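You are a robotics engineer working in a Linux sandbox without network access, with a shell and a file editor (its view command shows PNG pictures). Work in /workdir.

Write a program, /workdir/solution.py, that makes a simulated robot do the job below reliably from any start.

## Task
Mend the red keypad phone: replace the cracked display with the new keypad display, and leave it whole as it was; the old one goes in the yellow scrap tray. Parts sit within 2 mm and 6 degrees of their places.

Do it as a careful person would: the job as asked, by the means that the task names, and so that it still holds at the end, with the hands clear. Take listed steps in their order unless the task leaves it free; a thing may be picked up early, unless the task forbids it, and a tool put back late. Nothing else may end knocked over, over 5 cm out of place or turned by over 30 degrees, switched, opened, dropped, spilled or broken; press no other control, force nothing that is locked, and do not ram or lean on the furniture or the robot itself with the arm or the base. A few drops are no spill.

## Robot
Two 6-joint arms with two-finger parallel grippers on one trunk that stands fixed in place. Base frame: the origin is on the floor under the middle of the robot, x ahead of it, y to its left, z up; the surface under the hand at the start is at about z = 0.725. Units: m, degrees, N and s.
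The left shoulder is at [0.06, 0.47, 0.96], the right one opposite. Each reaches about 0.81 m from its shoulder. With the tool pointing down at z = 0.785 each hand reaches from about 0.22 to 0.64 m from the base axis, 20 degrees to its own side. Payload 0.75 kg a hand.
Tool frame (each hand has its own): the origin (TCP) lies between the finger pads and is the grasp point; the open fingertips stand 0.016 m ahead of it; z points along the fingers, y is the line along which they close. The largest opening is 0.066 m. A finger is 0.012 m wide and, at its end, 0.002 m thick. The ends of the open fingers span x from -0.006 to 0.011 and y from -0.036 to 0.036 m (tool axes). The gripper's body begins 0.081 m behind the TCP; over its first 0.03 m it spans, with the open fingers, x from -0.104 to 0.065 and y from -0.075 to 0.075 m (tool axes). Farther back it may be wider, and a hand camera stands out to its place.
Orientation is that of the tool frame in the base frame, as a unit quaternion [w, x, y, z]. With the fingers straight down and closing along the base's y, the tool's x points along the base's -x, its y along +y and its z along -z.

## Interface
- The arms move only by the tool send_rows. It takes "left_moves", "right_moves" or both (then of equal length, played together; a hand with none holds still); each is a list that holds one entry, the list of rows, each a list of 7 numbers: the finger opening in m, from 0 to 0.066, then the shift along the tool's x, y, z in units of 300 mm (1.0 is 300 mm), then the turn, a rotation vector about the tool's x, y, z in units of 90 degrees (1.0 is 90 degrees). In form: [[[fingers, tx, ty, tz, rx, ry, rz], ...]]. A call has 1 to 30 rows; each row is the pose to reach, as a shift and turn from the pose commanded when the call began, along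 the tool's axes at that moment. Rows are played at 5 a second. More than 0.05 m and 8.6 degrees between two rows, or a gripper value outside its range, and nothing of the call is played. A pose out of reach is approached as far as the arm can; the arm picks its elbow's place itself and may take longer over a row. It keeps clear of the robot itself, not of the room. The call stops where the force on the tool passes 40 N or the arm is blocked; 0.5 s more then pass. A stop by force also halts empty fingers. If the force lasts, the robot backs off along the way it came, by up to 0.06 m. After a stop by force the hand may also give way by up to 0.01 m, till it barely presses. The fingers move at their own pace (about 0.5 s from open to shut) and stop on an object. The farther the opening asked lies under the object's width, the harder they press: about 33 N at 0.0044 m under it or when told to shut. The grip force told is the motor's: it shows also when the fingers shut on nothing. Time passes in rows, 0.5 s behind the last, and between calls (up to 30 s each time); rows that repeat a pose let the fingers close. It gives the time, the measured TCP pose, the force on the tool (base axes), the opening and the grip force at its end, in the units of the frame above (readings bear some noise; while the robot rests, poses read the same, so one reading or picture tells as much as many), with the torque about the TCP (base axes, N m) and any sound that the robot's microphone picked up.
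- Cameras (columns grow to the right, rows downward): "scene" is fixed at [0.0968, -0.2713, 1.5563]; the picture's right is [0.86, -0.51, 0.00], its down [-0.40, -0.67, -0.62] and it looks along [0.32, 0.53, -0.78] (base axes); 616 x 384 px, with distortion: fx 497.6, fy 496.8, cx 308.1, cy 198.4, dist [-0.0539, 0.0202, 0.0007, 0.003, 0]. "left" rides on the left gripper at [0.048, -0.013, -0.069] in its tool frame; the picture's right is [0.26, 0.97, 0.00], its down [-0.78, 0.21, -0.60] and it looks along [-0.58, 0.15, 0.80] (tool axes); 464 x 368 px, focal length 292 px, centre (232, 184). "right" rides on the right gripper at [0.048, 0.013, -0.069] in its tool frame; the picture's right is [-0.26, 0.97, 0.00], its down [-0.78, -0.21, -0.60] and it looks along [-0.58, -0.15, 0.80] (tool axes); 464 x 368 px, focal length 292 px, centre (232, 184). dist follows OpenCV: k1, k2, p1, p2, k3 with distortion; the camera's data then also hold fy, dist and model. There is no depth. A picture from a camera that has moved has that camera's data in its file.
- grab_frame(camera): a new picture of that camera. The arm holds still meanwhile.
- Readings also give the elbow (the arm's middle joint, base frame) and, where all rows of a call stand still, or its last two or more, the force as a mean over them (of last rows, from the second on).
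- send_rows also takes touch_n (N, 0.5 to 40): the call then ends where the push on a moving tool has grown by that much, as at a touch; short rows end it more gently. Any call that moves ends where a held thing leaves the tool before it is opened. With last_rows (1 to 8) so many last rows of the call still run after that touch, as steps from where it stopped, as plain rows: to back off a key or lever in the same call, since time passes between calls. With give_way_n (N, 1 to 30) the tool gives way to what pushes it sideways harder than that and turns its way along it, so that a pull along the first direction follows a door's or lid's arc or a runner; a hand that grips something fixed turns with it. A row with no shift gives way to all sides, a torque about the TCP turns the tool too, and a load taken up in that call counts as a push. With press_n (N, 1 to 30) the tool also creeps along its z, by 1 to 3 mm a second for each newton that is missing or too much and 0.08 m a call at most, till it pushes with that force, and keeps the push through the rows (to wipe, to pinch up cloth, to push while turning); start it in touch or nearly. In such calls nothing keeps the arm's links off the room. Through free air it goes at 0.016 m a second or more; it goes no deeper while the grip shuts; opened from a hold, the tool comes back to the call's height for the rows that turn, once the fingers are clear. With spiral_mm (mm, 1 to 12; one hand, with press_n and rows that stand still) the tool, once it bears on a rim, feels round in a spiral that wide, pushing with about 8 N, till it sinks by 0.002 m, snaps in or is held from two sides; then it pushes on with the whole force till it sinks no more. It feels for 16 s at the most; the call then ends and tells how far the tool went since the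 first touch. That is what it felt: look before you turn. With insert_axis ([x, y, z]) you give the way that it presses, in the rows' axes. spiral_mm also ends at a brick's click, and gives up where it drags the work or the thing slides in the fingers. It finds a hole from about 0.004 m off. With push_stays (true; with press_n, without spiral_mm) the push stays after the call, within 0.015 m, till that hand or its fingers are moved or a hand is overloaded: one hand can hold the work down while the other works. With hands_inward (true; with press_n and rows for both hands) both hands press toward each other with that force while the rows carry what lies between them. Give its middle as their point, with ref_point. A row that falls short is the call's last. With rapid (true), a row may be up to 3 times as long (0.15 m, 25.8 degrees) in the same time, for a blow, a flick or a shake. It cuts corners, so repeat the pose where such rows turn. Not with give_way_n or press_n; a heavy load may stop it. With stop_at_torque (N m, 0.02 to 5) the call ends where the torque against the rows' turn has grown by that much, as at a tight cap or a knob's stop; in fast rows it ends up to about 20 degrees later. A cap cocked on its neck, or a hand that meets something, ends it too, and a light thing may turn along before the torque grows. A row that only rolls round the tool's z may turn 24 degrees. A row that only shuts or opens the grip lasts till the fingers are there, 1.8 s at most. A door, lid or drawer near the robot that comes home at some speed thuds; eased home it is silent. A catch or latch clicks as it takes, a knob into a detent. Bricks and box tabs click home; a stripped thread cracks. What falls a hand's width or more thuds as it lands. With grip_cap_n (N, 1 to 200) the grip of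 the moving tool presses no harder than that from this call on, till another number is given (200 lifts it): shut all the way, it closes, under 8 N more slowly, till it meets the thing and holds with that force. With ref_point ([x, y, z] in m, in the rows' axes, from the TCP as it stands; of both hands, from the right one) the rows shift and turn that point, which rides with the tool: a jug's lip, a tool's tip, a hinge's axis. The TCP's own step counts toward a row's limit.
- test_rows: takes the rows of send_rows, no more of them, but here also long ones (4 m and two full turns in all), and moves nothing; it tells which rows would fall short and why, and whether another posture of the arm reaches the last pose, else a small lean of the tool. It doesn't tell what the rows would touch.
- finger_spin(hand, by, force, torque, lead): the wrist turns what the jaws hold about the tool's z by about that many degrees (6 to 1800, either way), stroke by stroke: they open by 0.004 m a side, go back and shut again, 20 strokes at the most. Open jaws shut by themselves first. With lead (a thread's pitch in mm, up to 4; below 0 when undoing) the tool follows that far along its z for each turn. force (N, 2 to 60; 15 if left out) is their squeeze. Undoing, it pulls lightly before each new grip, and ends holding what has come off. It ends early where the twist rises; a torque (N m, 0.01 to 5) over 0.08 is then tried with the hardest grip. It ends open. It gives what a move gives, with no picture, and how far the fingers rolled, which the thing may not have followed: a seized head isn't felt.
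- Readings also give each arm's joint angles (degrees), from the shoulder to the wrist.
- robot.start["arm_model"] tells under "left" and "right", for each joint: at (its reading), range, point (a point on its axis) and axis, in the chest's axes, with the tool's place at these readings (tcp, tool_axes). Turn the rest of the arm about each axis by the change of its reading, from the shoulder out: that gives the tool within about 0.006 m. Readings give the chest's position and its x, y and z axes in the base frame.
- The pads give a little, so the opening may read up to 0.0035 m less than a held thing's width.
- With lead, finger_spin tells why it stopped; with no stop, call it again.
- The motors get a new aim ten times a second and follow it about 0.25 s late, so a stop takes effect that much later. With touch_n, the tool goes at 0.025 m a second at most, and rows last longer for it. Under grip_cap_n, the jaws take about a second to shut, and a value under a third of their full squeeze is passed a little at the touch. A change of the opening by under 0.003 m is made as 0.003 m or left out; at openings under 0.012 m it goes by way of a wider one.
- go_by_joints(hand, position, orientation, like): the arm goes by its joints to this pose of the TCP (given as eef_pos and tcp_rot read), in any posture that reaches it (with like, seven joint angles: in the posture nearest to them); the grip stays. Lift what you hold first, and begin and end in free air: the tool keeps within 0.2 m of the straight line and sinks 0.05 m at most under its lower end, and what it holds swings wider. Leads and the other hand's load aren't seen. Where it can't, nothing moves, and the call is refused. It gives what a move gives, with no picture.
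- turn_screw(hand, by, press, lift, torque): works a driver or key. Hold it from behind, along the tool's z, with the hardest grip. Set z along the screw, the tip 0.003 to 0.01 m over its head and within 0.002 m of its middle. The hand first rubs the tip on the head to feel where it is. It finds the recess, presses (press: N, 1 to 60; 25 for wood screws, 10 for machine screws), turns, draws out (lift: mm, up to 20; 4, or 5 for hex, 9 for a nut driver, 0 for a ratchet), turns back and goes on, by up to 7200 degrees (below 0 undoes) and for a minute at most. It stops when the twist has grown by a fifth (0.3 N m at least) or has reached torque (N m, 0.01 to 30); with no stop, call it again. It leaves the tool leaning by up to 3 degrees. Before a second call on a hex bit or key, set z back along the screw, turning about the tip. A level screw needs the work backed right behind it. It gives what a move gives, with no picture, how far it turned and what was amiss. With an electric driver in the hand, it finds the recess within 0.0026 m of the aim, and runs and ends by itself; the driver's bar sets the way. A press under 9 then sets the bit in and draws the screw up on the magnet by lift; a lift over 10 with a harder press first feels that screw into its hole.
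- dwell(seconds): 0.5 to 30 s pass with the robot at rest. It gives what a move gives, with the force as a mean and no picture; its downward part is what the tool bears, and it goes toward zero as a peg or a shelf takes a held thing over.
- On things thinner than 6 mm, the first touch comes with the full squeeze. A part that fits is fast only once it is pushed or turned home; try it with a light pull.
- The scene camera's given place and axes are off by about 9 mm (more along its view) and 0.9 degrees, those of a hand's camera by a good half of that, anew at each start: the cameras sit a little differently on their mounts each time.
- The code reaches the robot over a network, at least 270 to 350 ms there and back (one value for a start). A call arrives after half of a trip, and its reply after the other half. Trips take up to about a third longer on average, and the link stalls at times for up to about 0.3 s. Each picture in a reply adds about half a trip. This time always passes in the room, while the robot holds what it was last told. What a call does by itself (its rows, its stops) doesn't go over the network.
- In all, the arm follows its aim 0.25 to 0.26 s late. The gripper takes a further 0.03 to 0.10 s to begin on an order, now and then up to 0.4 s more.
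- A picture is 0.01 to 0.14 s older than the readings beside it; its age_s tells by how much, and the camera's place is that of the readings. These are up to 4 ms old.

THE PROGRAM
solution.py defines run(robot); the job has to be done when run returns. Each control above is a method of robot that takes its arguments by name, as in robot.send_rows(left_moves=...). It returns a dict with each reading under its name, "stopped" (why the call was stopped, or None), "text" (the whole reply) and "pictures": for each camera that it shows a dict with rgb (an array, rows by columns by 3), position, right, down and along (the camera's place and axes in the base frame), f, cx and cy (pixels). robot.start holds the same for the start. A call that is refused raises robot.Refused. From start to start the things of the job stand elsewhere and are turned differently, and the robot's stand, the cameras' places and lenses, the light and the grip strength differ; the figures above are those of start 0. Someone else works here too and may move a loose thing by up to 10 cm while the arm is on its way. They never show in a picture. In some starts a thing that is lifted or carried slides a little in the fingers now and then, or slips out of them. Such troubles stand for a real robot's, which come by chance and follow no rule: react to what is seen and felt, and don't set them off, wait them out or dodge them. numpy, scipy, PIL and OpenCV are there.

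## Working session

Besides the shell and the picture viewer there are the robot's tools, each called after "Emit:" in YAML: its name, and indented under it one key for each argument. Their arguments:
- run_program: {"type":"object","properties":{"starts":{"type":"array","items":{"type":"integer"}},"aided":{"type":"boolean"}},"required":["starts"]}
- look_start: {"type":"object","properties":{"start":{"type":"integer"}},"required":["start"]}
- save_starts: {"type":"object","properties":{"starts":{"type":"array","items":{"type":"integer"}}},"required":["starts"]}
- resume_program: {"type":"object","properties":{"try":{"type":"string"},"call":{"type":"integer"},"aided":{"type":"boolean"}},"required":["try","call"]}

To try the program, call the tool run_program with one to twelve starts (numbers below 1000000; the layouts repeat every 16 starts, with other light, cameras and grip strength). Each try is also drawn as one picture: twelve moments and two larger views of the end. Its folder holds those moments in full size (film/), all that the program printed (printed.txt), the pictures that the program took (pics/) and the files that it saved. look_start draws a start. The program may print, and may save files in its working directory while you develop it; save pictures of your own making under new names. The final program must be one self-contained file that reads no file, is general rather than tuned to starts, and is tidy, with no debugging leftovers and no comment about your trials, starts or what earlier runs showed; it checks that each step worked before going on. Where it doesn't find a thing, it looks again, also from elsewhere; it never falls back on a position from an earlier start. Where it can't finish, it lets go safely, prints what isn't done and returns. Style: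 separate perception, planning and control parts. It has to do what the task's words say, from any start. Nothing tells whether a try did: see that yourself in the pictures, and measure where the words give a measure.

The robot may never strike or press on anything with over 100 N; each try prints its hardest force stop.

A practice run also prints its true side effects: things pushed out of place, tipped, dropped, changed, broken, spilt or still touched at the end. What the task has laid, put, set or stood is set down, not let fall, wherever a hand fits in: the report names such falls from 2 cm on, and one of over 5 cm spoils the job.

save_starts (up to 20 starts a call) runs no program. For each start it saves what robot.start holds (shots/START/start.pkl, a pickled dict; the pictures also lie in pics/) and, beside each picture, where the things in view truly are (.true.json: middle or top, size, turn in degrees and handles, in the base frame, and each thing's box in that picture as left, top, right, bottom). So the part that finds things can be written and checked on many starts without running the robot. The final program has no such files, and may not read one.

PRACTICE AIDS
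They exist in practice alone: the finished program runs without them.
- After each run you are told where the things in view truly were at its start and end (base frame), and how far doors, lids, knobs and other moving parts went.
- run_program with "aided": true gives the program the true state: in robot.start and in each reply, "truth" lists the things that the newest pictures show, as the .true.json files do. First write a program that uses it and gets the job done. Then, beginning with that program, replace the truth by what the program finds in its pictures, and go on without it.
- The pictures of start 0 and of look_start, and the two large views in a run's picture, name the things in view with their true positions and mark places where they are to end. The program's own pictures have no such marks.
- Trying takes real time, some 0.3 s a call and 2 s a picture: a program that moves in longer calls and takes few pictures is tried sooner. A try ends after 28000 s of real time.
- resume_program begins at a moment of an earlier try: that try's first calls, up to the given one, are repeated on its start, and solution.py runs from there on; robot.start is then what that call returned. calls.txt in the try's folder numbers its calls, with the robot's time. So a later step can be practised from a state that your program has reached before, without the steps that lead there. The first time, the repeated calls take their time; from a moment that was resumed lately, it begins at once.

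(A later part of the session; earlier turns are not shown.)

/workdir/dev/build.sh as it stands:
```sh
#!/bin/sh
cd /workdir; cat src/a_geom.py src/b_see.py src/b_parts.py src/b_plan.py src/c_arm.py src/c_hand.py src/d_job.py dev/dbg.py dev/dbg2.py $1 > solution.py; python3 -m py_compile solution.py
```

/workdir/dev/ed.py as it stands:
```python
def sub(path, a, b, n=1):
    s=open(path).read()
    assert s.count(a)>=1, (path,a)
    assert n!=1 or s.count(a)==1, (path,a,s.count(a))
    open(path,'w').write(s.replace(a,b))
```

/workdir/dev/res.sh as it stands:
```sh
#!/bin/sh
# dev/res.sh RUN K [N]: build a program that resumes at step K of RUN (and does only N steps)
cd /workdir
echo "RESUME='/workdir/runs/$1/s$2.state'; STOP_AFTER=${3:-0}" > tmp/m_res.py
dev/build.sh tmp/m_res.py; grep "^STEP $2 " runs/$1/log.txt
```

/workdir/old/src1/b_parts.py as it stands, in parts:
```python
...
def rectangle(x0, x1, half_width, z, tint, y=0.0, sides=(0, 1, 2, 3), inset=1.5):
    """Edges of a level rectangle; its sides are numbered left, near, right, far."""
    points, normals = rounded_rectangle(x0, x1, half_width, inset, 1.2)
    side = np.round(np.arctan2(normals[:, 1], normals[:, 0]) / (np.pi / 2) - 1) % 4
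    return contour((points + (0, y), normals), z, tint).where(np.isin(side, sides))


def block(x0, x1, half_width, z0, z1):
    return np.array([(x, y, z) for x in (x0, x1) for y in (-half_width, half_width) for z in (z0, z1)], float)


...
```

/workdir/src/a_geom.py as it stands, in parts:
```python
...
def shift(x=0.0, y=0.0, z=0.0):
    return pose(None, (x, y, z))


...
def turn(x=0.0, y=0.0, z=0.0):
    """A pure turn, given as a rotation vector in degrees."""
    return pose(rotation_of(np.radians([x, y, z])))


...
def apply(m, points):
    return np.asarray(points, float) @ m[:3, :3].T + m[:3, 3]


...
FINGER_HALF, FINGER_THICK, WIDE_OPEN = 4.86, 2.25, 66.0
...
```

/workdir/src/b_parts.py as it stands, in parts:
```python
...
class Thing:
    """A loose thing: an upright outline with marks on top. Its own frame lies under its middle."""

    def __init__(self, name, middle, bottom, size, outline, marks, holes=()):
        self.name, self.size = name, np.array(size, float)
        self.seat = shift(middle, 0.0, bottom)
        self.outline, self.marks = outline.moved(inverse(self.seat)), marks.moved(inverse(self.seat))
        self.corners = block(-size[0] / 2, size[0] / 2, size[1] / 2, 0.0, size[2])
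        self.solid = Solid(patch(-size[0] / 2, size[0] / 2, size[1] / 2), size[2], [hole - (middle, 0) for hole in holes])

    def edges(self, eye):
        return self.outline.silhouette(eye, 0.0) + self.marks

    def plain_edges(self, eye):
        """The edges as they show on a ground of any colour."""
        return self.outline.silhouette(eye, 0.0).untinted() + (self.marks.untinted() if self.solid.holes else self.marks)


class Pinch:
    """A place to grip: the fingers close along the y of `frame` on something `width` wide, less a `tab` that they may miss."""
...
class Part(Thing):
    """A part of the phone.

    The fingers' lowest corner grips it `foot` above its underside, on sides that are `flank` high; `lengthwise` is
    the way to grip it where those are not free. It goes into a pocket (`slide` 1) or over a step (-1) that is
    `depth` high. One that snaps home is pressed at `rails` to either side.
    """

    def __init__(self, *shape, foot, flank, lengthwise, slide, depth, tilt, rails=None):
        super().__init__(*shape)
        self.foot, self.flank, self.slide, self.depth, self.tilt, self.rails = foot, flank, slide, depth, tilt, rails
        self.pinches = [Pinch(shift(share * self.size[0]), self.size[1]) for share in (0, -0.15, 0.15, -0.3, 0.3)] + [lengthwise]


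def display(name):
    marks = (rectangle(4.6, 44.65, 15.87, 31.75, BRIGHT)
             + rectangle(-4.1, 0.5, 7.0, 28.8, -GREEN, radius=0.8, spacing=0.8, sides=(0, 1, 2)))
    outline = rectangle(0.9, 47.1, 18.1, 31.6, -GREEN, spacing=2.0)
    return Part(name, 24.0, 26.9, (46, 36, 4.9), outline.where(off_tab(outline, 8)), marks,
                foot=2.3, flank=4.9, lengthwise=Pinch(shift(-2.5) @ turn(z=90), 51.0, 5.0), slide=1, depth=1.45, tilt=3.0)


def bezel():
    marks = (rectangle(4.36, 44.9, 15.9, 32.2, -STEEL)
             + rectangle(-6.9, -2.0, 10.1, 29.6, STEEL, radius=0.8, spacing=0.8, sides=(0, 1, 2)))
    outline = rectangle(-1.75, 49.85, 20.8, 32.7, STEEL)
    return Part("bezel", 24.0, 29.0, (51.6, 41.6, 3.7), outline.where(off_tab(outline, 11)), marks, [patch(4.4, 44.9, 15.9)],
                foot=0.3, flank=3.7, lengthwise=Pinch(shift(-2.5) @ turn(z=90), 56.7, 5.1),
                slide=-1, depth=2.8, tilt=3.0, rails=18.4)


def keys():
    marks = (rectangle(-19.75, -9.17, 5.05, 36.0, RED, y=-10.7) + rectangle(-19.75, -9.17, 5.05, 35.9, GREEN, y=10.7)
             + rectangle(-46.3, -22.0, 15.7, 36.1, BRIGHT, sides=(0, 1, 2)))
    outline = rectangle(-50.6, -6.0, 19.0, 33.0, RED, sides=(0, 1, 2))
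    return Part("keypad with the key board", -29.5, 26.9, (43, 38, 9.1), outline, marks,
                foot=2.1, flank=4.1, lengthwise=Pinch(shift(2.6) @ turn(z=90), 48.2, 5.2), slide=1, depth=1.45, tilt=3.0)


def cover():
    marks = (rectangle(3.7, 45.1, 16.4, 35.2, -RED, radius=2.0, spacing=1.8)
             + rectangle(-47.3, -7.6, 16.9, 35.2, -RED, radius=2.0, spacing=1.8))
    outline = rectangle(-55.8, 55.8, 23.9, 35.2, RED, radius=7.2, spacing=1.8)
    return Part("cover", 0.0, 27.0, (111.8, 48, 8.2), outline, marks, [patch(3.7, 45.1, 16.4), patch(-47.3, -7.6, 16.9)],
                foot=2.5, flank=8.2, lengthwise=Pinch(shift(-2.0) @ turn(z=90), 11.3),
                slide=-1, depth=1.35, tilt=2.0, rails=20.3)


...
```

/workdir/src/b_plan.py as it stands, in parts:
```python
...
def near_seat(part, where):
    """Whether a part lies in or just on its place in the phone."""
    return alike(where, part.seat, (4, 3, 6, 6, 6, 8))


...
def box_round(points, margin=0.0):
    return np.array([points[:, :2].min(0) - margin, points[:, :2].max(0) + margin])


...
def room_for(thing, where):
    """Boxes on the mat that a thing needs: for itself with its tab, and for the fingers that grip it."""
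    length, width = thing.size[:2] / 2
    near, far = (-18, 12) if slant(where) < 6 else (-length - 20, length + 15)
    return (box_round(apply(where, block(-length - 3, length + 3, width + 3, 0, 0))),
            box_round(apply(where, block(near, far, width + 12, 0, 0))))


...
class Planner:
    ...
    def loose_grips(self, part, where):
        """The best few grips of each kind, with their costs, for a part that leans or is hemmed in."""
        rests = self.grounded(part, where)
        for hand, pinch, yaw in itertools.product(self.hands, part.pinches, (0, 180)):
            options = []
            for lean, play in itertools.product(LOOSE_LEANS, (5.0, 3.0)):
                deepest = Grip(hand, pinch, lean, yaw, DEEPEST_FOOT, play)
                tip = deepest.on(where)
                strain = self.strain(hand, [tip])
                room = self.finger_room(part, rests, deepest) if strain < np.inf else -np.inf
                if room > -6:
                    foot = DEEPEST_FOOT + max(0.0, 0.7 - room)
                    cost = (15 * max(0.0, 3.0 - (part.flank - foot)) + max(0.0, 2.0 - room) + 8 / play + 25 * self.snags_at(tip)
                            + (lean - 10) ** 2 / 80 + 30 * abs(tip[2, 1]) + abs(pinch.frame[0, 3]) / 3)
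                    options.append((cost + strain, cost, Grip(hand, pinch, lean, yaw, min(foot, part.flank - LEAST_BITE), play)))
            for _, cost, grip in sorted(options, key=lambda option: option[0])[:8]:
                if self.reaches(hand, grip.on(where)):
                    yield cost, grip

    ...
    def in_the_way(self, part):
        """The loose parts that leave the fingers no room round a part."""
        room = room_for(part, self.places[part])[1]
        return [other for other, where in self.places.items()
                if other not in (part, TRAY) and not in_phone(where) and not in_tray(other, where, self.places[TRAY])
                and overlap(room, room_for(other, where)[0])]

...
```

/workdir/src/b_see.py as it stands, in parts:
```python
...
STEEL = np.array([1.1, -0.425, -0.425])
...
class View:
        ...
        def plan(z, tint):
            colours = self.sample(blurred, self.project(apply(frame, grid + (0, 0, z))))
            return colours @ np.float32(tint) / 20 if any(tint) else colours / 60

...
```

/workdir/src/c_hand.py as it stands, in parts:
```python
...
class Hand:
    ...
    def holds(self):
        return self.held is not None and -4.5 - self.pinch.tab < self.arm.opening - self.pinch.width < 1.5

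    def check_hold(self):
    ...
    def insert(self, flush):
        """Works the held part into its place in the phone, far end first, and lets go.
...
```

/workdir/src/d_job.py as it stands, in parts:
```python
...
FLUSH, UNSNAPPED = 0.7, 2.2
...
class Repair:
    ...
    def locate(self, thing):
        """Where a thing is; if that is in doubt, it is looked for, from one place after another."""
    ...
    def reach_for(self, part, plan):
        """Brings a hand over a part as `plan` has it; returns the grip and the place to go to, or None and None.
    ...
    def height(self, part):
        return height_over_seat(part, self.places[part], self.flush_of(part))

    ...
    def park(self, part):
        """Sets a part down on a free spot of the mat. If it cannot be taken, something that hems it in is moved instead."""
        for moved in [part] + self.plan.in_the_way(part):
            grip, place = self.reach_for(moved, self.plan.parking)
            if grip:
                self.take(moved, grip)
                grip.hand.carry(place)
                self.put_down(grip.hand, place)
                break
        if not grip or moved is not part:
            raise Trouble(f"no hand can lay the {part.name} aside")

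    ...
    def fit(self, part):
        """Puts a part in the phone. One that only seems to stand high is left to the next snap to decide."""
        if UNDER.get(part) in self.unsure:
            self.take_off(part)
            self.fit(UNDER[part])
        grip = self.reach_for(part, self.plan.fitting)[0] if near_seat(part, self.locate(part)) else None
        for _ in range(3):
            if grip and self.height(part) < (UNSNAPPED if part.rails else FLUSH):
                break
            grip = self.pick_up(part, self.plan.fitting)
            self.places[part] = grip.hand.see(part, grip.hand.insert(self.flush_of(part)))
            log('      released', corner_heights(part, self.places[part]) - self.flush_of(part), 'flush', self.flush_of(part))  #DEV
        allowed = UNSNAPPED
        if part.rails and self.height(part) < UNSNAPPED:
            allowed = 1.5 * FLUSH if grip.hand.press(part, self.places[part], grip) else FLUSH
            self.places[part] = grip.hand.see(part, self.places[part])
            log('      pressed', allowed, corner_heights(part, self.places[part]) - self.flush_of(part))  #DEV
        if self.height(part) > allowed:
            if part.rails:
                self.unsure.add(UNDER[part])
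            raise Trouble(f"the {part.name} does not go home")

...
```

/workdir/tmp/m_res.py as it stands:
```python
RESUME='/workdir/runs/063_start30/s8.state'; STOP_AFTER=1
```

```bash
cd /workdir && cat dev/sum.sh; grep -E "^(STEP|PLAN|TROUBLE|USE|END)|tilted|released|pressed" runs/069_start36/log.txt | cut -c1-170; echo; grep -E "^(STEP|PLAN|TROUBLE|USE|END)|tilted|released|pressed" runs/069_start40/log.txt | cut -c1-170
```

```text
#!/bin/sh
# brief account of the last N runs
cd /workdir; date
for d in $(ls -d runs/* | tail -${1:-1}); do echo "== $d"; grep -E "^(STEP|PLAN|DROP|TROUBLE|END|WATCH|Trace|  File|[A-Za-z]*Error)|released|pressed|TEXT" $d/log.txt | grep -v "heard: \(pop\|snap\)'\]" | cut -c1-150; done
STEP 0 survey scrap tray call 0 t 0.0
USE left
STEP 1 survey new display call 7 t 11.1
STEP 2 take_off cover call 9 t 13.4
PLAN parking cover left pinch 0 lean 0 z 2.5 op 66 [ 20. 143.   0.] cost 8.8 spare [89, 192, 89, 85] clear [16, 15, 16, 19] swing [59, 46, 59, 59]
STEP 3 take_off keypad with the key board call 45 t 64.8
PLAN parking keypad with the key board left pinch 0 lean -6 z 2.6 op 56 [10. 78.  0.] cost 10.5 spare [93, 137, 93, 87] clear [24, 13, 24, 26] swing [63, 54, 63, 63]
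STEP 4 take_off bezel call 72 t 104.0
USE right
PLAN parking bezel right pinch 0 lean 9 z 1.1 op 59 [ 60. -82.   0.] cost 9.9 spare [57, 109, 57, 52] clear [18, 53, 18, 22] swing [59, 51, 59, 59]
STEP 5 scrap cracked display call 123 t 173.5
PLAN scrapping cracked display right pinch 0 lean 6 z 2.8 op 54 [  15.16 -188.59   -2.62] cost 3.5 spare [51, 220] clear [24, 12] swing [59, 49]
STEP 6 fit new display call 170 t 237.3
PLAN fitting new display right pinch 0 lean 0 z 2.3 op 47 [24.  0.  0.] cost 7.4 spare [133, 41, 35] clear [11, 33, 38] swing [55, 59, 59]
      tilted [ 1.8   1.66 -0.15 -0.3 ]
      released [ 0.14  0.08 -0.1  -0.17] flush [0.72 0.68 0.77 0.74]
PLAN fitting new display right pinch 0 lean 9 z 3.1 op 54 [24.  0.  0.] cost 0.3 spare [57, 58, 53] clear [18, 16, 21] swing [60, 60, 60]
      tilted [ 1.63  1.38  0.04 -0.22]
      released [-0.01 -0.18  0.19  0.02] flush [0.72 0.68 0.77 0.74]
STEP 7 fit bezel call 264 t 368.5
PLAN fitting bezel right pinch 0 lean 9 z 1.1 op 52 [24.  0.  0.] cost 0.1 spare [107, 57, 51] clear [53, 19, 23] swing [52, 60, 60]
      tilted [2.01 2.03 0.43 0.45]
      released [0.54 0.76 0.71 0.93] flush [0.57 0.48 0.8  0.7 ]
      pressed 1.0499999999999998 [-0.59 -0.34 -0.44 -0.19]
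STEP 8 fit keypad with the key board call 358 t 490.8
USE left
PLAN fitting keypad with the key board left pinch 0 lean -9 z 2.9 op 49 [-29.5   0.    0. ] cost 11.1 spare [140, 88, 82] clear [10, 27, 32] swing [54, 63, 63]
      tilted [ 1.32  0.75 -0.19 -0.75]
      released [0.24 0.46 0.55 0.76] flush [0.38 0.57 0.25 0.43]
PLAN fitting keypad with the key board left pinch 0 lean 3 z 2.4 op 56 [-29.5   0.    0. ] cost 2.5 spare [108, 108, 103] clear [13, 12, 18] swing [63, 63, 63]
      tilted [ 1.46  1.55 -0.21 -0.12]
      released [-0.02 -0.54 -0.21 -0.72] flush [0.38 0.57 0.25 0.43]
STEP 9 fit cover call 430 t 598.2
PLAN fitting cover left pinch 0 lean 0 z 2.5 op 59 [0. 0. 0.] cost 3.5 spare [195, 89, 86] clear [13, 18, 21] swing [48, 60, 60]
      tilted [2.46 2.53 0.17 0.24]
      released [1.18 1.32 1.14 1.28] flush [0.35 0.28 0.2  0.13]
      pressed 1.0499999999999998 [ 0.01  0.1  -0.14 -0.05]
END DONE calls 493 real 608

STEP 0 survey scrap tray call 0 t 0.0
USE right
STEP 1 survey new display call 7 t 11.5
STEP 2 take_off cover call 9 t 13.8
USE left
PLAN parking cover left pinch 0 lean 15 z 3.8 op 66 [ 10. 143.   0.] cost 7.6 spare [47, 173, 47, 45] clear [20, 15, 20, 23] swing [64, 55, 64, 64]
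STEP 3 take_off keypad with the key board call 62 t 86.2
PLAN parking keypad with the key board left pinch 0 lean 3 z 2.4 op 56 [ 0. 78.  0.] cost 8.3 spare [41, 98, 41, 37] clear [13, 33, 13, 18] swing [65, 58, 65, 65]
TROUBLE the fingers do not get round the keypad with the key board
STEP 4 take_off keypad with the key board call 94 t 126.7
USE left
PLAN parking keypad with the key board left pinch 0 lean 6 z 2.6 op 56 [ 0. 78.  0.] cost 6.6 spare [44, 96, 44, 39] clear [14, 44, 14, 19] swing [60, 53, 60, 60]
STEP 5 take_off bezel call 129 t 176.9
PLAN parking bezel left pinch 0 lean 21 z 2.0 op 59 [  0. 203.   0.] cost 14.4 spare [43, 228, 43, 38] clear [50, 26, 50, 53] swing [56, 43, 56, 56]
STEP 6 scrap cracked display call 157 t 219.1
USE right
PLAN scrapping cracked display right pinch 0 lean 9 z 3.1 op 54 [   7.27 -181.69  -47.69] cost 0.0 spare [74, 200] clear [54, 21] swing [54, 89]
STEP 7 fit new display call 191 t 271.5
PLAN fitting new display right pinch 0 lean 9 z 3.1 op 47 [24.  0.  0.] cost 0.0 spare [163, 73, 67] clear [36, 56, 61] swing [48, 53, 53]
PLAN fitting new display right pinch 0 lean 9 z 3.1 op 47 [24.  0.  0.] cost 0.0 spare [165, 73, 67] clear [33, 56, 61] swing [48, 53, 53]
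      tilted [ 0.73  0.91 -0.66 -0.48]
      released [-0.07 -0.06  0.04  0.05] flush [0.93 0.77 1.14 0.98]
STEP 8 fit bezel call 230 t 329.7
USE left
PLAN fitting bezel left pinch 0 lean 21 z 2.0 op 52 [24.  0.  0.] cost 5.9 spare [228, 44, 39] clear [24, 49, 52] swing [44, 56, 56]
      tilted [1.75 1.22 1.26 0.74]
      released [1.16 1.03 1.17 1.04] flush [0.34 0.46 0.62 0.74]
      pressed 1.0499999999999998 [0.13 0.1  0.32 0.29]
STEP 9 fit keypad with the key board call 289 t 417.9
PLAN fitting keypad with the key board left pinch 0 lean 6 z 2.6 op 49 [-29.5   0.    0. ] cost 3.8 spare [95, 43, 38] clear [43, 14, 19] swing [54, 60, 60]
      tilted [ 1.95  2.04 -0.36 -0.27]
      released [-0.39 -0.48 -0.17 -0.26] flush [0.45 0.37 0.43 0.35]
STEP 10 fit cover call 325 t 470.6
PLAN fitting cover left pinch 0 lean 18 z 4.0 op 59 [0. 0. 0.] cost 2.5 spare [166, 49, 46] clear [39, 29, 31] swing [48, 58, 58]
PLAN fitting cover left pinch 0 lean 18 z 4.0 op 59 [0. 0. 0.] cost 2.5 spare [172, 49, 46] clear [27, 29, 31] swing [49, 58, 58]
      tilted [ 2.91  2.64  0.13 -0.14]
      released [0.97 0.52 1.56 1.11] flush [ 0.41  0.84 -0.04  0.38]
      pressed 1.0499999999999998 [-0.05 -0.42  0.17 -0.2 ]
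END DONE calls 381 real 471
```

```bash
cd /workdir && awk '/^STEP 6/,/^STEP 7/' runs/069_start36/log.txt | grep -vE "settle|rise|travel" | cut -c1-170; awk '/^STEP 8/,/^STEP 9/' runs/069_start36/log.txt | grep -vE "settle|rise|travel|grasp" | cut -c1-170; grep " off " runs/069_start36/log.txt | head -20 | cut -c1-150
```

```text
STEP 6 fit new display call 170 t 237.3
PLAN fitting new display right pinch 0 lean 0 z 2.3 op 47 [24.  0.  0.] cost 7.4 spare [133, 41, 35] clear [11, 33, 38] swing [55, 59, 59]
    v036 new dis at [  0.41 -95.65   8.81  -0.21   0.22  -0.09] 1.00 187
    v037 new dis at [  0.44 -95.5    8.63  -0.19  -0.07  -0.16] 0.99 186
    v038 new dis at [  0.4  -95.46   8.52  -0.23  -0.1   -0.16] 1.00 187
    v039 new dis at [  0.37 -95.61   8.59  -0.21  -0.14  -0.12] 1.00 187
        before [-0.01 -0.24  2.32  0.    0.19 -0.04]
        lift [-0.35 -0.87 11.17 -0.36  0.09 -0.04] [-0.2  1.6 -0.5]
    v040 new dis at [ -0.12 -95.87  20.41   1.21   0.29  -0.53] 1.00 143
        grasp [ 0.62  0.01  2.1  -1.44 -0.26  0.35] op 35.1 F [-0.2  1.6 -0.5]
    v041 new dis off [-0.46 -1.07 20.34  0.29  2.91 -0.02] 0.87 124 / 0.96 155 dpred [ 0.57 -0.    0.27]
        grasp [ 0.5   0.    1.91 -1.67 -0.15  0.33] op 35.1 F [-1.3 -2.2 -1.2]
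    v042 new dis off [ 0.07 -0.58 15.19  0.05  2.9  -0.03] 0.89 126 / 0.99 157 dpred [0.12 0.51 0.6 ]
        grasp [ 0.39  0.04  1.73 -1.61  0.06  0.37] op 35.1 F [-3.5 -6.8  0.7]
    v043 new dis off [-1.21  0.06  6.6   0.13  3.17  0.04] 0.94 132 / 0.97 153 dpred [-0.07 -0.04 -0.56]
        grasp [ 0.4   0.07  1.78 -1.47 -0.    0.37] op 35.1 F [0.3 1.2 0.1]
    v044 new dis off [ 0.   -0.38  1.48 -0.3   2.36  0.31] 0.98 137 / 0.96 134 dpred [-0.2  -0.28  0.11]
        grasp [ 0.31  0.07  1.65 -1.34  0.6   0.33] op 35.1 F [-4.7 -4.5  3.3]
      tilted [ 1.8   1.66 -0.15 -0.3 ]
    v045 new dis off [ 0.83 -0.26  0.46  0.23  0.12 -0.15] 0.97 138 / 0.98 138 dpred [-0.2   0.   -0.24]
        grasp [ 0.55  0.01  1.87 -1.32  0.09  0.36] op 35.1 F [-2.7 -4.7  6.7]
      flat [-0.28 -0.1  -0.44 -0.26]
    v046 new dis off [ 1.7  -0.07  0.72 -0.15  0.23 -0.15] 0.98 184 / 0.95 217 dpred [0.88 0.24 0.06]
      released [ 0.14  0.08 -0.1  -0.17] flush [0.72 0.68 0.77 0.74]
PLAN fitting new display right pinch 0 lean 9 z 3.1 op 54 [24.  0.  0.] cost 0.3 spare [57, 58, 53] clear [18, 16, 21] swing [60, 60, 60]
    v047 new dis off [ 0.34 -0.15  0.81 -0.22 -0.04 -0.18] 0.98 183 / 0.91 256 dpred [-1.45 -0.02  0.12]
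    v048 new dis off [ 0.33 -0.1   0.69 -0.15 -0.06 -0.2 ] 0.97 182 / 0.92 255 dpred [-0.16  0.1  -0.06]
    v049 new dis off [ 0.33 -0.19  0.51  0.1  -0.21 -0.19] 0.96 180 / 1.00 224 dpred [-0.07 -0.06  0.07]
        before [-0.22 -0.83  3.5  -0.08 -8.67  0.02]
        lift [ 0.81  2.34 15.43  0.45 -0.13 -0.01] [ 1.5  3.3 -0.8]
    v050 new dis off [ 1.08  2.92 16.31  0.16 -0.67 -0.16] 0.79 116 / 0.97 186 dpred [ 0.02  0.22 -0.4 ]
        grasp [ 0.17  0.14  3.35  0.65 -8.66 -0.13] op 35.1 F [ 1.5  3.3 -0.8]
    v051 new dis off [-2.01 -1.52 19.37 -0.15  3.3  -0.34] 0.86 126 / 0.98 165 dpred [-0.02 -0.27  0.07]
        grasp [ 0.19  0.12  3.41  0.74 -8.84 -0.2 ] op 35.1 F [-1.  -1.8  0.5]
    v052 new dis off [-1.46 -0.19 10.54 -0.19  2.8   0.12] 0.86 127 / 0.96 165 dpred [-0.    0.13  0.2 ]
        grasp [ 0.16  0.14  3.3   0.92 -8.68 -0.17] op 35.1 F [ 0.5 -1.   0.3]
    v053 new dis off [-1.64  0.1   5.49 -0.18  3.03 -0.05] 0.86 127 / 0.95 167 dpred [-0.01  0.75  0.16]
        grasp [ 0.17  0.16  3.36  1.01 -8.64 -0.11] op 35.1 F [ 0.4 -0.7 -0.5]
    v054 new dis off [-0.2  -0.51  1.44 -0.47  1.91  0.52] 0.97 143 / 0.94 148 dpred [ 0.15 -1.11 -0.08]
        grasp [ 0.15  0.15  3.32  1.3  -7.28 -0.11] op 35.1 F [-4.3 -4.7  3.8]
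      tilted [ 1.63  1.38  0.04 -0.22]
    v055 new dis off [ 0.34  0.08  0.34 -0.31 -0.02 -0.48] 0.95 140 / 0.97 151 dpred [-0.33  0.2  -0.33]
        grasp [ 0.3   0.14  3.26  1.24 -7.25  0.01] op 35.1 F [-4.1 -5.3  7.5]
      flat [-0.29 -0.45 -0.33 -0.49]
    v056 new dis off [ 0.33  0.14  0.74 -0.33 -0.32 -0.34] 0.97 182 / 0.99 247 dpred [ 0.01 -0.05  0.15]
      released [-0.01 -0.18  0.19  0.02] flush [0.72 0.68 0.77 0.74]
STEP 7 fit bezel call 264 t 368.5
STEP 8 fit keypad with the key board call 358 t 490.8
USE left
        JUMP [  68.35   30.57   78.81  -21.51   62.27 -103.82]
   bench [ 0.45  0.7   0.55  0.19 -0.16 -0.12] 1.00 251 [86, 86, 251, 251, 251]
PLAN fitting keypad with the key board left pinch 0 lean -9 z 2.9 op 49 [-29.5   0.    0. ] cost 11.1 spare [140, 88, 82] clear [10, 27, 32] swing [54, 63, 63]
    v071 keypad  at [ 9.82 77.24  2.64  0.55 -5.13  0.28] 0.95 174
    v072 keypad  at [10.15 77.27  2.3   0.73 -5.12  0.3 ] 0.97 177
    v073 keypad  at [ 9.96 77.37  2.33  0.69 -4.98  0.19] 0.97 177
    v074 keypad  at [ 9.79 77.28  2.38  0.52 -5.01  0.34] 0.92 169
        before [-0.32  0.63  2.93  0.42  9.15 -0.01]
        lift [ 0.11 -0.5  12.51 -0.12  0.01 -0.01] [ 1.2 -1.4  0.1]
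    v075 keypad  at [ 9.33 75.46 14.4  -0.47 -4.47  0.25] 0.92 132
    v076 keypad  off [-2.71  0.27 21.64  0.14  3.3  -0.37] 0.76 108 / 1.00 58 dpred [0.02 0.11 0.47]
    v077 keypad  off [-2.31  0.47 10.    0.07  2.87 -0.03] 0.91 130 / 1.00 65 dpred [-0.05 -0.72 -0.22]
    v078 keypad  off [-1.83  1.09  6.27  0.21  2.88 -0.17] 0.92 132 / 1.00 63 dpred [ 0.05  0.82 -0.08]
    v079 keypad  off [ 0.09  0.53  0.69 -0.57  2.19  0.07] 0.73 101 / 1.00 34 dpred [ 0.   -0.4   0.19]
      tilted [ 1.32  0.75 -0.19 -0.75]
    v080 keypad  off [ 0.56  0.05  0.33  0.55  0.13 -0.24] 0.69 96 / 1.00 59 dpred [-0.03 -0.23  0.28]
      flat [-0.19 -0.01 -0.15  0.02]
    v081 keypad  off [ 0.95  0.34  0.91  0.61 -0.22 -0.32] 0.84 153 / 1.00 85 dpred [ 0.34  0.16 -0.3 ]
      released [0.24 0.46 0.55 0.76] flush [0.38 0.57 0.25 0.43]
PLAN fitting keypad with the key board left pinch 0 lean 3 z 2.4 op 56 [-29.5   0.    0. ] cost 2.5 spare [108, 108, 103] clear [13, 12, 18] swing [63, 63, 63]
    v082 keypad  off [ 0.5   0.44  1.15  1.26 -0.73 -0.26] 0.83 151 / 1.00 136 dpred [-0.49 -0.32  0.09]
    v083 keypad  off [ 0.51  0.41  1.1   1.28 -0.72 -0.26] 0.83 152 / 1.00 134 dpred [-0.08  0.1  -0.3 ]
    v084 keypad  off [ 0.51  0.4   1.04  1.04 -0.58 -0.25] 0.81 149 / 0.99 121 dpred [ 0.29 -0.24  0.17]
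        before [ 0.54  0.69  2.39 -0.82 -2.46  0.05]
        lift [-0.12  0.25 12.83  0.11  0.01  0.1 ] [-1.   0.9  0.1]
      RIVAL 0.78 0.62 -> 0.89 0.70 [-0.27 -0.36 -0.74 -1.27  0.21 -0.05]
    v085 keypad  off [ 0.46  0.09 12.79 -0.9   0.08 -0.68] 0.89 127 / 1.00 67 dpred [ 0.05  0.22 -0.04]
    v086 keypad  off [-2.45  0.87 19.43  0.65  2.77  0.02] 0.88 127 / 1.00 54 dpred [ 0.01 -0.06  0.21]
    v087 keypad  off [-1.57  0.53  9.83  0.49  3.27 -0.25] 0.88 126 / 1.00 65 dpred [-0.26  0.32 -0.31]
      RIVAL 0.72 0.56 -> 0.85 0.67 [ 0.12  0.01  0.05 -0.18 -0.49  0.08]
    v088 keypad  off [-1.16 -0.91  5.19 -0.16  2.28  0.19] 0.85 123 / 1.00 62 dpred [ 0.41 -1.35  0.14]
    v089 keypad  off [ 0.25  0.35  1.08  0.43  2.4  -0.24] 0.76 110 / 1.00 85 dpred [-0.29  1.12  0.16]
      tilted [ 1.46  1.55 -0.21 -0.12]
      RIVAL 0.72 0.56 -> 0.81 0.63 [-0.42 -0.33 -0.4  -1.14  1.21 -0.18]
    v090 keypad  off [ 0.18 -0.08  0.29 -0.83  0.26 -0.43] 0.81 115 / 1.00 92 dpred [-0.07 -0.09 -0.04]
      flat [ 0.28 -0.46  0.23 -0.51]
    v091 keypad  off [-0.12  0.3   0.04 -0.5   0.43 -0.37] 0.83 151 / 1.00 111 dpred [-0.24  0.45 -0.11]
      released [-0.02 -0.54 -0.21 -0.72] flush [0.38 0.57 0.25 0.43]
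STEP 9 fit cover call 430 t 598.2
    v005 cover off [-0.06  0.13  0.24 -0.08  0.08 -0.03] 0.98 235 / 1.00 102 dpred [-1.11 -0.48  0.38]
    v006 cover off [ 0.05 -0.01  0.22  0.06  0.12 -0.04] 0.97 234 / 1.00 98 dpred [ 0.53 -0.88 -0.05]
    v007 cover off [0.05 0.06 0.23 0.06 0.04 0.01] 0.98 240 / 1.00 92 dpred [-0.37  0.48 -0.14]
    v008 cover off [ 0.25  0.58 12.5   0.37  0.15 -0.1 ] 0.75 165 / 1.00 19 dpred [-0.1   0.12  0.14]
    v011 keypad  off [ 0.33  0.2   0.41  0.28  0.18 -0.14] 0.82 150 / 0.98 124 dpred [ 0.49 -0.06  0.33]
    v012 keypad  off [ 0.59  0.19  0.37  0.38  0.19 -0.12] 0.81 148 / 1.00 118 dpred [ 0.17  0.46 -0.37]
    v013 keypad  off [ 0.31  0.17  0.36  0.31  0.1  -0.13] 0.78 143 / 1.00 82 dpred [-0.43 -0.18  0.2 ]
    v014 keypad  off [ 1.76 -0.74 13.95  0.4  -0.36  0.05] 0.85 122 / 1.00 53 dpred [-0.    0.13  0.19]
    v019 bezel off [-0.11 -0.09  0.64 -0.13 -0.25 -0.04] 0.96 235 / 0.91 242 dpred [-0.86 -0.67 -0.13]
    v020 bezel off [-0.16 -0.03  0.45 -0.09 -0.12 -0.09] 0.97 239 / 0.92 234 dpred [0.18 1.01 0.06]
    v021 bezel off [-0.23 -0.08  0.31 -0.16 -0.16 -0.04] 0.97 238 / 0.99 227 dpred [-0.3  -1.11  0.  ]
    v022 bezel off [-0.22 -0.03  0.35 -0.14 -0.07 -0.  ] 0.97 238 / 0.95 233 dpred [ 0.04  0.1  -0.03]
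    v023 bezel off [-0.33 -0.83 14.05 -1.1  -0.3   0.01] 0.92 195 / 0.95 176 dpred [ 0.14 -0.34 -0.23]
    v026 cracked off [ 0.17  0.01  0.73 -0.06 -0.07 -0.02] 0.96 179 / 0.93 257 dpred [0.83 1.35 0.27]
    v027 cracked off [ 0.24  0.    0.69 -0.14 -0.22 -0.04] 0.93 174 / 0.98 254 dpred [-0.84 -1.06  0.1 ]
    v028 cracked off [ 0.23 -0.06  0.56 -0.08 -0.23 -0.03] 0.95 178 / 1.00 218 dpred [-0.03 -0.3  -0.39]
    v029 cracked off [ 0.85 -0.09 12.79 -0.61 -0.54  0.16] 0.76 109 / 0.95 173 dpred [-0.06 -0.1   0.06]
    v041 new dis off [-0.46 -1.07 20.34  0.29  2.91 -0.02] 0.87 124 / 0.96 155 dpred [ 0.57 -0.    0.27]
    v042 new dis off [ 0.07 -0.58 15.19  0.05  2.9  -0.03] 0.89 126 / 0.99 157 dpred [0.12 0.51 0.6 ]
    v043 new dis off [-1.21  0.06  6.6   0.13  3.17  0.04] 0.94 132 / 0.97 153 dpred [-0.07 -0.04 -0.56]
```

```bash
cd /workdir && awk '/^STEP 3/,/^STEP 4/' runs/069_start40/log.txt | cut -c1-170
```

```text
STEP 3 take_off keypad with the key board call 62 t 86.2
        rise [-0.72  0.42 -0.81  0.1   0.04  0.  ]
PLAN parking keypad with the key board left pinch 0 lean 3 z 2.4 op 56 [ 0. 78.  0.] cost 8.3 spare [41, 98, 41, 37] clear [13, 33, 13, 18] swing [65, 58, 65, 65]
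        travel [-0.88 -0.63  5.36 -0.03 -0.04 -0.03]
    v014 keypad  off [ 0.35 -0.08  0.4  -0.11  0.02 -0.04] 0.92 169 / 1.00 179 dpred [ 0.47 -2.66  0.74]
        settle 0 [ 0.54 -1.19  0.03 -0.3  -0.22  0.03]
    v015 keypad  off [ 0.35  0.07  0.32 -0.03 -0.24  0.05] 0.91 166 / 1.00 151 dpred [-0.1   0.44 -0.68]
        settle 0 [-0.4  -1.49  3.02 -0.12 -0.1  -0.11]
        settle 1 [-0.4  -0.15 -0.67 -0.01 -0.09  0.01]
        settle 2 [1.06 0.92 2.82 0.2  0.04 0.35]
        settle 3 [ 1.01 -0.42 -0.97 -0.12 -0.1  -0.34]
        settle 4 [ 0.31 -0.21 -1.47 -0.24 -0.11  0.12]
        settle 5 [ 0.31  0.01 -0.87 -0.12 -0.1  -0.11]
        settle 6 [-0.4   0.5   0.51  0.19  0.27  0.12]
        settle 7 [ 0.3   1.2   2.42  0.22 -0.08 -0.1 ]
    v016 keypad  off [ 0.28  0.14  0.39  0.16 -0.03 -0.05] 0.85 155 / 1.00 143 dpred [-0.36 -0.87  0.09]
TROUBLE the fingers do not get round the keypad with the key board
STEP 4 take_off keypad with the key board call 94 t 126.7
```

```bash
cd /workdir && cat dev/ed.py tmp/pl.py; grep -h -B3 "do not hold" runs/069_start*/log.txt | cut -c1-200 | head -30; awk '/^STEP 7/,0' runs/069_start37/log.txt | grep -E "^(STEP|PLAN|TROUBLE|USE|END)" | cut -c1-170 | head -30
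```

```text
def sub(path, a, b, n=1):
    s=open(path).read()
    assert s.count(a)>=1, (path,a)
    assert n!=1 or s.count(a)==1, (path,a,s.count(a))
    open(path,'w').write(s.replace(a,b))
import os,json,glob; os.chdir('/workdir/tmp'); open('log.txt','w').close()
exec(open('/workdir/solution.py').read())
class Fake: Refused=KeyError
for i in (0,1,2,4,5,6,8,9,10,11,12,13):
    _BEAT[0]=time.time()
    r=Fake(); r.start=pickle.load(open(f'/workdir/shots/{i}/start.pkl','rb'))
    T=json.load(open(glob.glob(f'/workdir/shots/{i}/pics/*scene.true.json')[0])); T=T if isinstance(T,list) else T['things']; T={t['name']:t for t in T}
    c=np.array(T['phone vice']['centre'])*1000; c[2]=729; J=Repair(r); t0=time.time()
    for h in J.hands: h.bearings=Bearings(h.arm.kin,shift(*c))
    t=T['yellow scrap tray']; J.places[TRAY]=shift(*(np.array(t['centre'][:2])*1000-c[:2]))@turn(z=t['yaw']+90); J.places[NEW_DISPLAY]=shift(0,-95,7)
    out=[]
    def work(h):
        for o in J.hands: o.at_work=o is h
    for p in (COVER,KEYS,BEZEL):
        g,s=J.plan.parking(p,p.seat); J.places[p]=s; work(g.hand); out.append('%s%d(%d,%d)'%(g.hand.name[0],g.lean,*s[:2,3]))
    g=J.plan.scrapping(OLD_DISPLAY,OLD_DISPLAY.seat); g=g and g[0]; out.append(g and '%s%d'%(g.hand.name[0],g.lean)); g and work(g.hand)
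    for p in (NEW_DISPLAY,BEZEL,KEYS,COVER):
        g=J.plan.fitting(p,J.places[p]); g=g and g[0]; out.append(g and '%s%d'%(g.hand.name[0],g.lean)); g and work(g.hand)
    print(i,c[:2],out,'%.1fs'%(time.time()-t0),flush=True)
STEP 7 fit new display call 122 t 180.8
PLAN fitting new display left pinch 0 lean 9 z 3.1 op 47 [24.  0.  0.] cost 0.0 spare [84, 146, 139] clear [31, 58, 63] swing [55, 47, 47]
STEP 8 fit bezel call 162 t 239.7
PLAN parking bezel left pinch 5 lean 12 z 3.5 op 66 [  0. 208.   0.] cost 96.9 spare [233, 245] clear [80, 77] swing [118, 115]
TROUBLE the fingers do not get round the bezel
STEP 9 fit bezel call 177 t 261.1
USE left
PLAN parking bezel left pinch 5 lean 12 z 3.5 op 66 [  0. 208.   0.] cost 129.3 spare [234, 246] clear [80, 76] swing [118, 115]
TROUBLE the fingers do not get round the bezel
STEP 10 fit bezel call 197 t 295.9
USE left
PLAN parking bezel left pinch 5 lean 12 z 3.5 op 66 [  0. 208.   0.] cost 158.9 spare [235, 247] clear [79, 76] swing [118, 115]
TROUBLE the fingers do not get round the bezel
STEP 11 fit bezel call 217 t 330.0
USE left
PLAN parking bezel left pinch 5 lean 12 z 3.5 op 66 [  0. 208.   0.] cost 174.2 spare [234, 246] clear [80, 77] swing [118, 115]
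TROUBLE the fingers do not get round the bezel
STEP 12 fit bezel call 237 t 364.2
USE left
PLAN parking bezel left pinch 5 lean 12 z 3.5 op 66 [  0. 208.   0.] cost 196.2 spare [234, 246] clear [80, 77] swing [118, 115]
TROUBLE the fingers do not get round the bezel
STEP 13 fit bezel call 257 t 398.5
USE left
PLAN parking bezel left pinch 5 lean 12 z 3.5 op 66 [  0. 208.   0.] cost 232.7 spare [234, 246] clear [80, 76] swing [118, 115]
TROUBLE the fingers do not get round the bezel
STEP 14 fit bezel call 277 t 432.8
USE left
PLAN parking bezel left pinch 5 lean 12 z 3.5 op 66 [  0. 208.   0.] cost 245.2 spare [234, 245] clear [81, 78] swing [118, 115]
TROUBLE the fingers do not get round the bezel
STEP 15 fit bezel call 297 t 467.1
```

```bash
cd /workdir && grep -E "TROUBLE|TEXT" runs/069_start{34,37,42}/log.txt | grep -v "snap'\]\|pop'\]" | cut -c1-260 | head; cat > tmp/e1.py <<'E'
import sys; sys.path.insert(0,'dev')
from ed import sub
P='src/b_parts.py'
sub(P,'''    """A loose thing: an upright outline with marks on top. Its own frame lies under its middle."""

    def __init__(self, name, middle, bottom, size, outline, marks, holes=()):
        self.name, self.size = name, np.array(size, float)
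''','''    """A loose thing: an upright outline with marks on top. Its own frame lies under its middle.

    A thin `tab` may stand out from its near end (below 0) or its far end.
    """

    def __init__(self, name, middle, bottom, size, outline, marks, holes=(), tab=0.0):
        self.name, self.size, self.tab = name, np.array(size, float), tab
''')
sub(P,'''    The fingers' lowest corner grips it `foot` above its underside, on sides that are `flank` high; `lengthwise` is
    the way to grip it where those are not free. It goes into a pocket (`slide` 1) or over a step (-1) that is
    `depth` high. One that snaps home is pressed at `rails` to either side.
    """

    def __init__(self, *shape, foot, flank, lengthwise, slide, depth, tilt, rails=None):
        super().__init__(*shape)
        self.foot, self.flank, self.slide, self.depth, self.tilt, self.rails = foot, flank, slide, depth, tilt, rails
        self.pinches = [Pinch(shift(share * self.size[0]), self.size[1]) for share in (0, -0.15, 0.15, -0.3, 0.3)] + [lengthwise]
''','''    The fingers' lowest corner grips it `foot` above its underside, on sides that are `flank` high; where those are
    not free, they grip it lengthwise or by one of its `bars`. It goes into a pocket (`slide` 1) or over a step (-1)
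    that is `depth` high. One that snaps home is pressed at `rails` to either side.
    """

    def __init__(self, *shape, tab=0.0, foot, flank, slide, depth, tilt, rails=None, bars=()):
        super().__init__(*shape, tab=tab)
        self.foot, self.flank, self.slide, self.depth, self.tilt, self.rails = foot, flank, slide, depth, tilt, rails
        length, width, _ = self.size
        across = [Pinch(shift(share * length), width) for share in (0, -0.15, 0.15, -0.3, 0.3)]
        lengthwise = Pinch(shift(tab / 2) @ turn(z=90), length + abs(tab), abs(tab))
        self.pinches = [pinch for pinch in (*across, lengthwise, *bars) if pinch.width < WIDE_OPEN]
''')
sub(P,'''marks,
                foot=2.3, flank=4.9, lengthwise=Pinch(shift(-2.5) @ turn(z=90), 51.0, 5.0), slide=1, depth=1.45, tilt=3.0)''','''marks,
                tab=-5.0, foot=2.3, flank=4.9, slide=1, depth=1.45, tilt=3.0)''')
sub(P,'''    outline = rectangle(-1.75, 49.85, 20.8, 32.7, STEEL)
''','''    outline = rectangle(-1.75, 49.85, 20.8, 32.7, STEEL)
    bars = [Pinch(shift(x, y), 4.9) for x in (0, -8, 8) for y in (-18.35, 18.35)] + [Pinch(shift(23.4) @ turn(z=90), 4.9)]
''')
sub(P,'''                foot=0.3, flank=3.7, lengthwise=Pinch(shift(-2.5) @ turn(z=90), 56.7, 5.1),
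                slide=-1, depth=2.8, tilt=3.0, rails=18.4)''','''                tab=-5.1, foot=0.3, flank=3.7, slide=-1, depth=2.8, tilt=3.0, rails=18.4, bars=bars)''')
sub(P,'''foot=2.1, flank=4.1, lengthwise=Pinch(shift(2.6) @ turn(z=90), 48.2, 5.2), slide=1''','''tab=5.2, foot=2.1, flank=4.1, slide=1''')
sub(P,'''                foot=2.5, flank=8.2, lengthwise=Pinch(shift(-2.0) @ turn(z=90), 11.3),
                slide=-1, depth=1.35, tilt=2.0, rails=20.3)''','''                foot=2.5, flank=8.2, slide=-1, depth=1.35, tilt=2.0, rails=20.3, bars=[Pinch(shift(-2.0) @ turn(z=90), 11.3)])''')
P='src/b_plan.py'
sub(P,'''    return (box_round(apply(where, block(-length - 3, length + 3, width + 3, 0, 0))),''','''    return (box_round(apply(where, block(min(thing.tab, 0) - length - 3, max(thing.tab, 0) + length + 3, width + 3, 0, 0))),''')
sub(P,'''abs(pinch.frame[0, 3]) / 3)''','''np.linalg.norm(pinch.frame[:2, 3]) / 3)''')
P='src/c_hand.py'
sub(P,'''        return self.held is not None and -4.5 - self.pinch.tab < self.arm.opening - self.pinch.width < 1.5
''','''        return bool(self.held) and max(self.pinch.width - self.pinch.tab - 4.5, 1.5) < self.arm.opening < self.pinch.width + 1.5
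''')
P='src/d_job.py'
sub(P,'''        for moved in [part] + self.plan.in_the_way(part):
''','''        neighbours = self.plan.in_the_way(part)
        for moved in [part] + neighbours if len(self.plan.snags) < 3 else neighbours + [part]:
''')
sub(P,'''        grip = self.reach_for(part, self.plan.fitting)[0] if near_seat(part, self.locate(part)) else None
        for _ in range(3):
            if grip and self.height(part) < (UNSNAPPED if part.rails else FLUSH):
                break
''','''        grip, most = None, UNSNAPPED if part.rails else FLUSH
        for _ in range(3):
            if near_seat(part, self.locate(part)) and not (grip and self.height(part) < most):
                grip = self.reach_for(part, self.plan.fitting)[0]
            if grip and self.height(part) < most:
                break
''')
E
python3 tmp/e1.py && dev/build.sh dev/m0.py && python3 tmp/pl.py
```

```text
runs/069_start34/log.txt:      TEXT ['stopped in row 10 (left hand): the held thing left the tool; the commanded pose is now the measured one']
runs/069_start34/log.txt:TROUBLE a move ended early (stopped in row 10 (left hand): the held thing left the tool; the commanded pose is now the measured one)
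runs/069_start37/log.txt:      TEXT ['stopped in row 13 (left hand): the held thing left the tool; the commanded pose is now the measured one']
runs/069_start37/log.txt:TROUBLE a move ended early (stopped in row 13 (left hand): the held thing left the tool; the commanded pose is now the measured one)
runs/069_start37/log.txt:TROUBLE the fingers do not get round the bezel
runs/069_start37/log.txt:TROUBLE the fingers do not get round the bezel
runs/069_start37/log.txt:TROUBLE the fingers do not get round the bezel
runs/069_start37/log.txt:TROUBLE the fingers do not get round the bezel
runs/069_start37/log.txt:TROUBLE the fingers do not get round the bezel
runs/069_start37/log.txt:TROUBLE the fingers do not get round the bezel
0 [370. 170.] ['l9(0,143)', 'l3(0,78)', 'l9(0,203)', 'l9', 'l9', 'l9', 'l3', 'l9'] 1.1s
1 [470.  70.] ['l9(0,143)', 'l9(0,78)', 'l15(0,203)', 'l27', 'l30', 'l15', 'l9', 'l9'] 0.8s
2 [370.  20.] ['l9(0,143)', 'l3(0,78)', 'l9(0,203)', 'r15', 'r18', 'l9', 'l3', 'l9'] 1.3s
4 [320.  20.] ['l3(20,143)', 'l-6(0,78)', 'l-6(0,203)', 'r9', 'r-3', 'l-6', 'l-6', 'l3'] 1.2s
5 [370. 120.] ['l9(0,143)', 'l3(0,78)', 'l9(0,203)', 'l15', 'l9', 'l9', 'l3', 'l9'] 1.1s
6 [420.  70.] ['l9(0,143)', 'l9(0,78)', 'l9(0,203)', 'l-9', 'l21', 'l9', 'l9', 'l9'] 1.6s
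8 [370. -30.] ['l18(0,143)', 'l9(0,78)', 'l21(0,203)', 'r9', 'r9', 'l21', 'l9', 'l18'] 1.3s
9 [470. -30.] ['l33(0,143)', 'r15(60,-77)', 'r24(-60,-82)', 'r21', 'r24', 'r24', 'r15', 'l33'] 0.8s
10 [520. 120.] ['l12(0,143)', 'l9(0,78)', 'l15(0,203)', 'l27', 'l27', 'l15', 'l9', 'l12'] 0.8s
11 [420. 120.] ['l9(0,143)', 'l9(0,78)', 'l9(0,203)', 'l24', 'l9', 'l9', 'l9', 'l9'] 1.0s
12 [420. 170.] ['l9(0,143)', 'l9(0,78)', 'l9(0,203)', 'l15', 'l9', 'l9', 'l9', 'l9'] 1.1s
13 [420. -30.] ['l24(0,143)', 'l21(0,78)', 'r15(60,-82)', 'r9', 'r15', 'r15', 'l21', 'l24'] 1.8s
```

```bash
cd /workdir && dev/res.sh 069_start37 8 1
```

```text
STEP 8 fit bezel call 162 t 239.7
```

Emit:
resume_program:
  try: "069_start37"
  call: 162

```text
start 37: the program ran to its end; ended at 356 s after 77 calls; force stops 0; side effects: none; picture: runs/070_start37/film.png
truly, at the start (base frame, m): new keypad display middle [0.368, 0.025, 0.738], turned -90.0 degrees; grey keypad middle [0.343, 0.12, 0.763], turned -90.0 degrees; keypad phone body middle [0.37, 0.12, 0.753], turned -90.0 degrees; steel display bezel middle [0.392, 0.12, 0.76], turned -90.0 degrees; red front cover middle [0.37, 0.12, 0.76], turned -90.0 degrees; cracked display middle [0.392, 0.12, 0.758], turned -90.0 degrees; scrap top [0.37, -0.06, 0.733], turned -90.0 degrees; phone vice middle [0.37, 0.12, 0.742], turned -90.0 degrees; green repair mat middle [0.37, 0.12, 0.73], turned -90.0 degrees; spare battery middle [0.55, 0.215, 0.727], turned -84.0 degrees; spare battery middle [0.562, 0.13, 0.727], turned -93.0 degrees; yellow scrap tray middle [0.37, -0.06, 0.74], turned -90.0 degrees; spare battery middle [0.574, 0.045, 0.727], turned -88.0 degrees; yellow cleaning sponge middle [0.665, 0.165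, 0.733]; red screwdriver middle [0.57, -0.037, 0.732], turned -86.0 degrees; charger switch middle [0.525, -0.2, 0.747], turned to -12.0 degrees (shut -12.0, open 12.0)
truly, at the end (base frame, m): new keypad display middle [0.391, 0.12, 0.758], turned -90.0 degrees; white key board middle [0.372, 0.198, 0.732], turned -90.0 degrees; grey keypad middle [0.372, 0.198, 0.736], turned -90.0 degrees; keypad phone body middle [0.37, 0.12, 0.753], turned -90.0 degrees; steel display bezel middle [0.392, 0.12, 0.76], turned -91.0 degrees; red front cover middle [0.367, 0.263, 0.733], turned -90.0 degrees; cracked display middle [0.372, -0.061, 0.735], turned -138.0 degrees; scrap top [0.37, -0.06, 0.733], turned -90.0 degrees; heat knob middle [0.563, -0.507, 0.761], turned to 0.0 degrees (shut 0.0, open 120.0); charger switch middle [0.525, -0.2, 0.747], turned to -12.0 degrees (shut -12.0, open 12.0); phone vice middle [0.37, 0.12, 0.742], turned -90.0 degrees; green repair mat middle [0.37, 0.12, 0.73], turned -90.0 degrees; spare battery middle [0.55, 0.215, 0.727], turned -84.0 degrees; battery charger middle [0.57, -0.17, 0.737], turned -90.0 degrees; yellow scrap tray middle [0.37, -0.06, 0.74], turned -90.0 degrees; stand rest middle [0.653, 0.542, 0.764], turned to 0.0 degrees (shut -15.0, open 30.0)
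truly, parts that move: charger switch turns from -12 (shut) to 12 (open) degrees: -12 at the start, -12 to -12 on the way, -12 at the end; heat knob turns from 0 (shut) to 120 (open) degrees: 0 at the start, 0 to 0 on the way, 0 at the end; stand rest turns from -15 (shut) to 30 (open) degrees: 0 at the start, 0 to 0 on the way, 0 at the end
```

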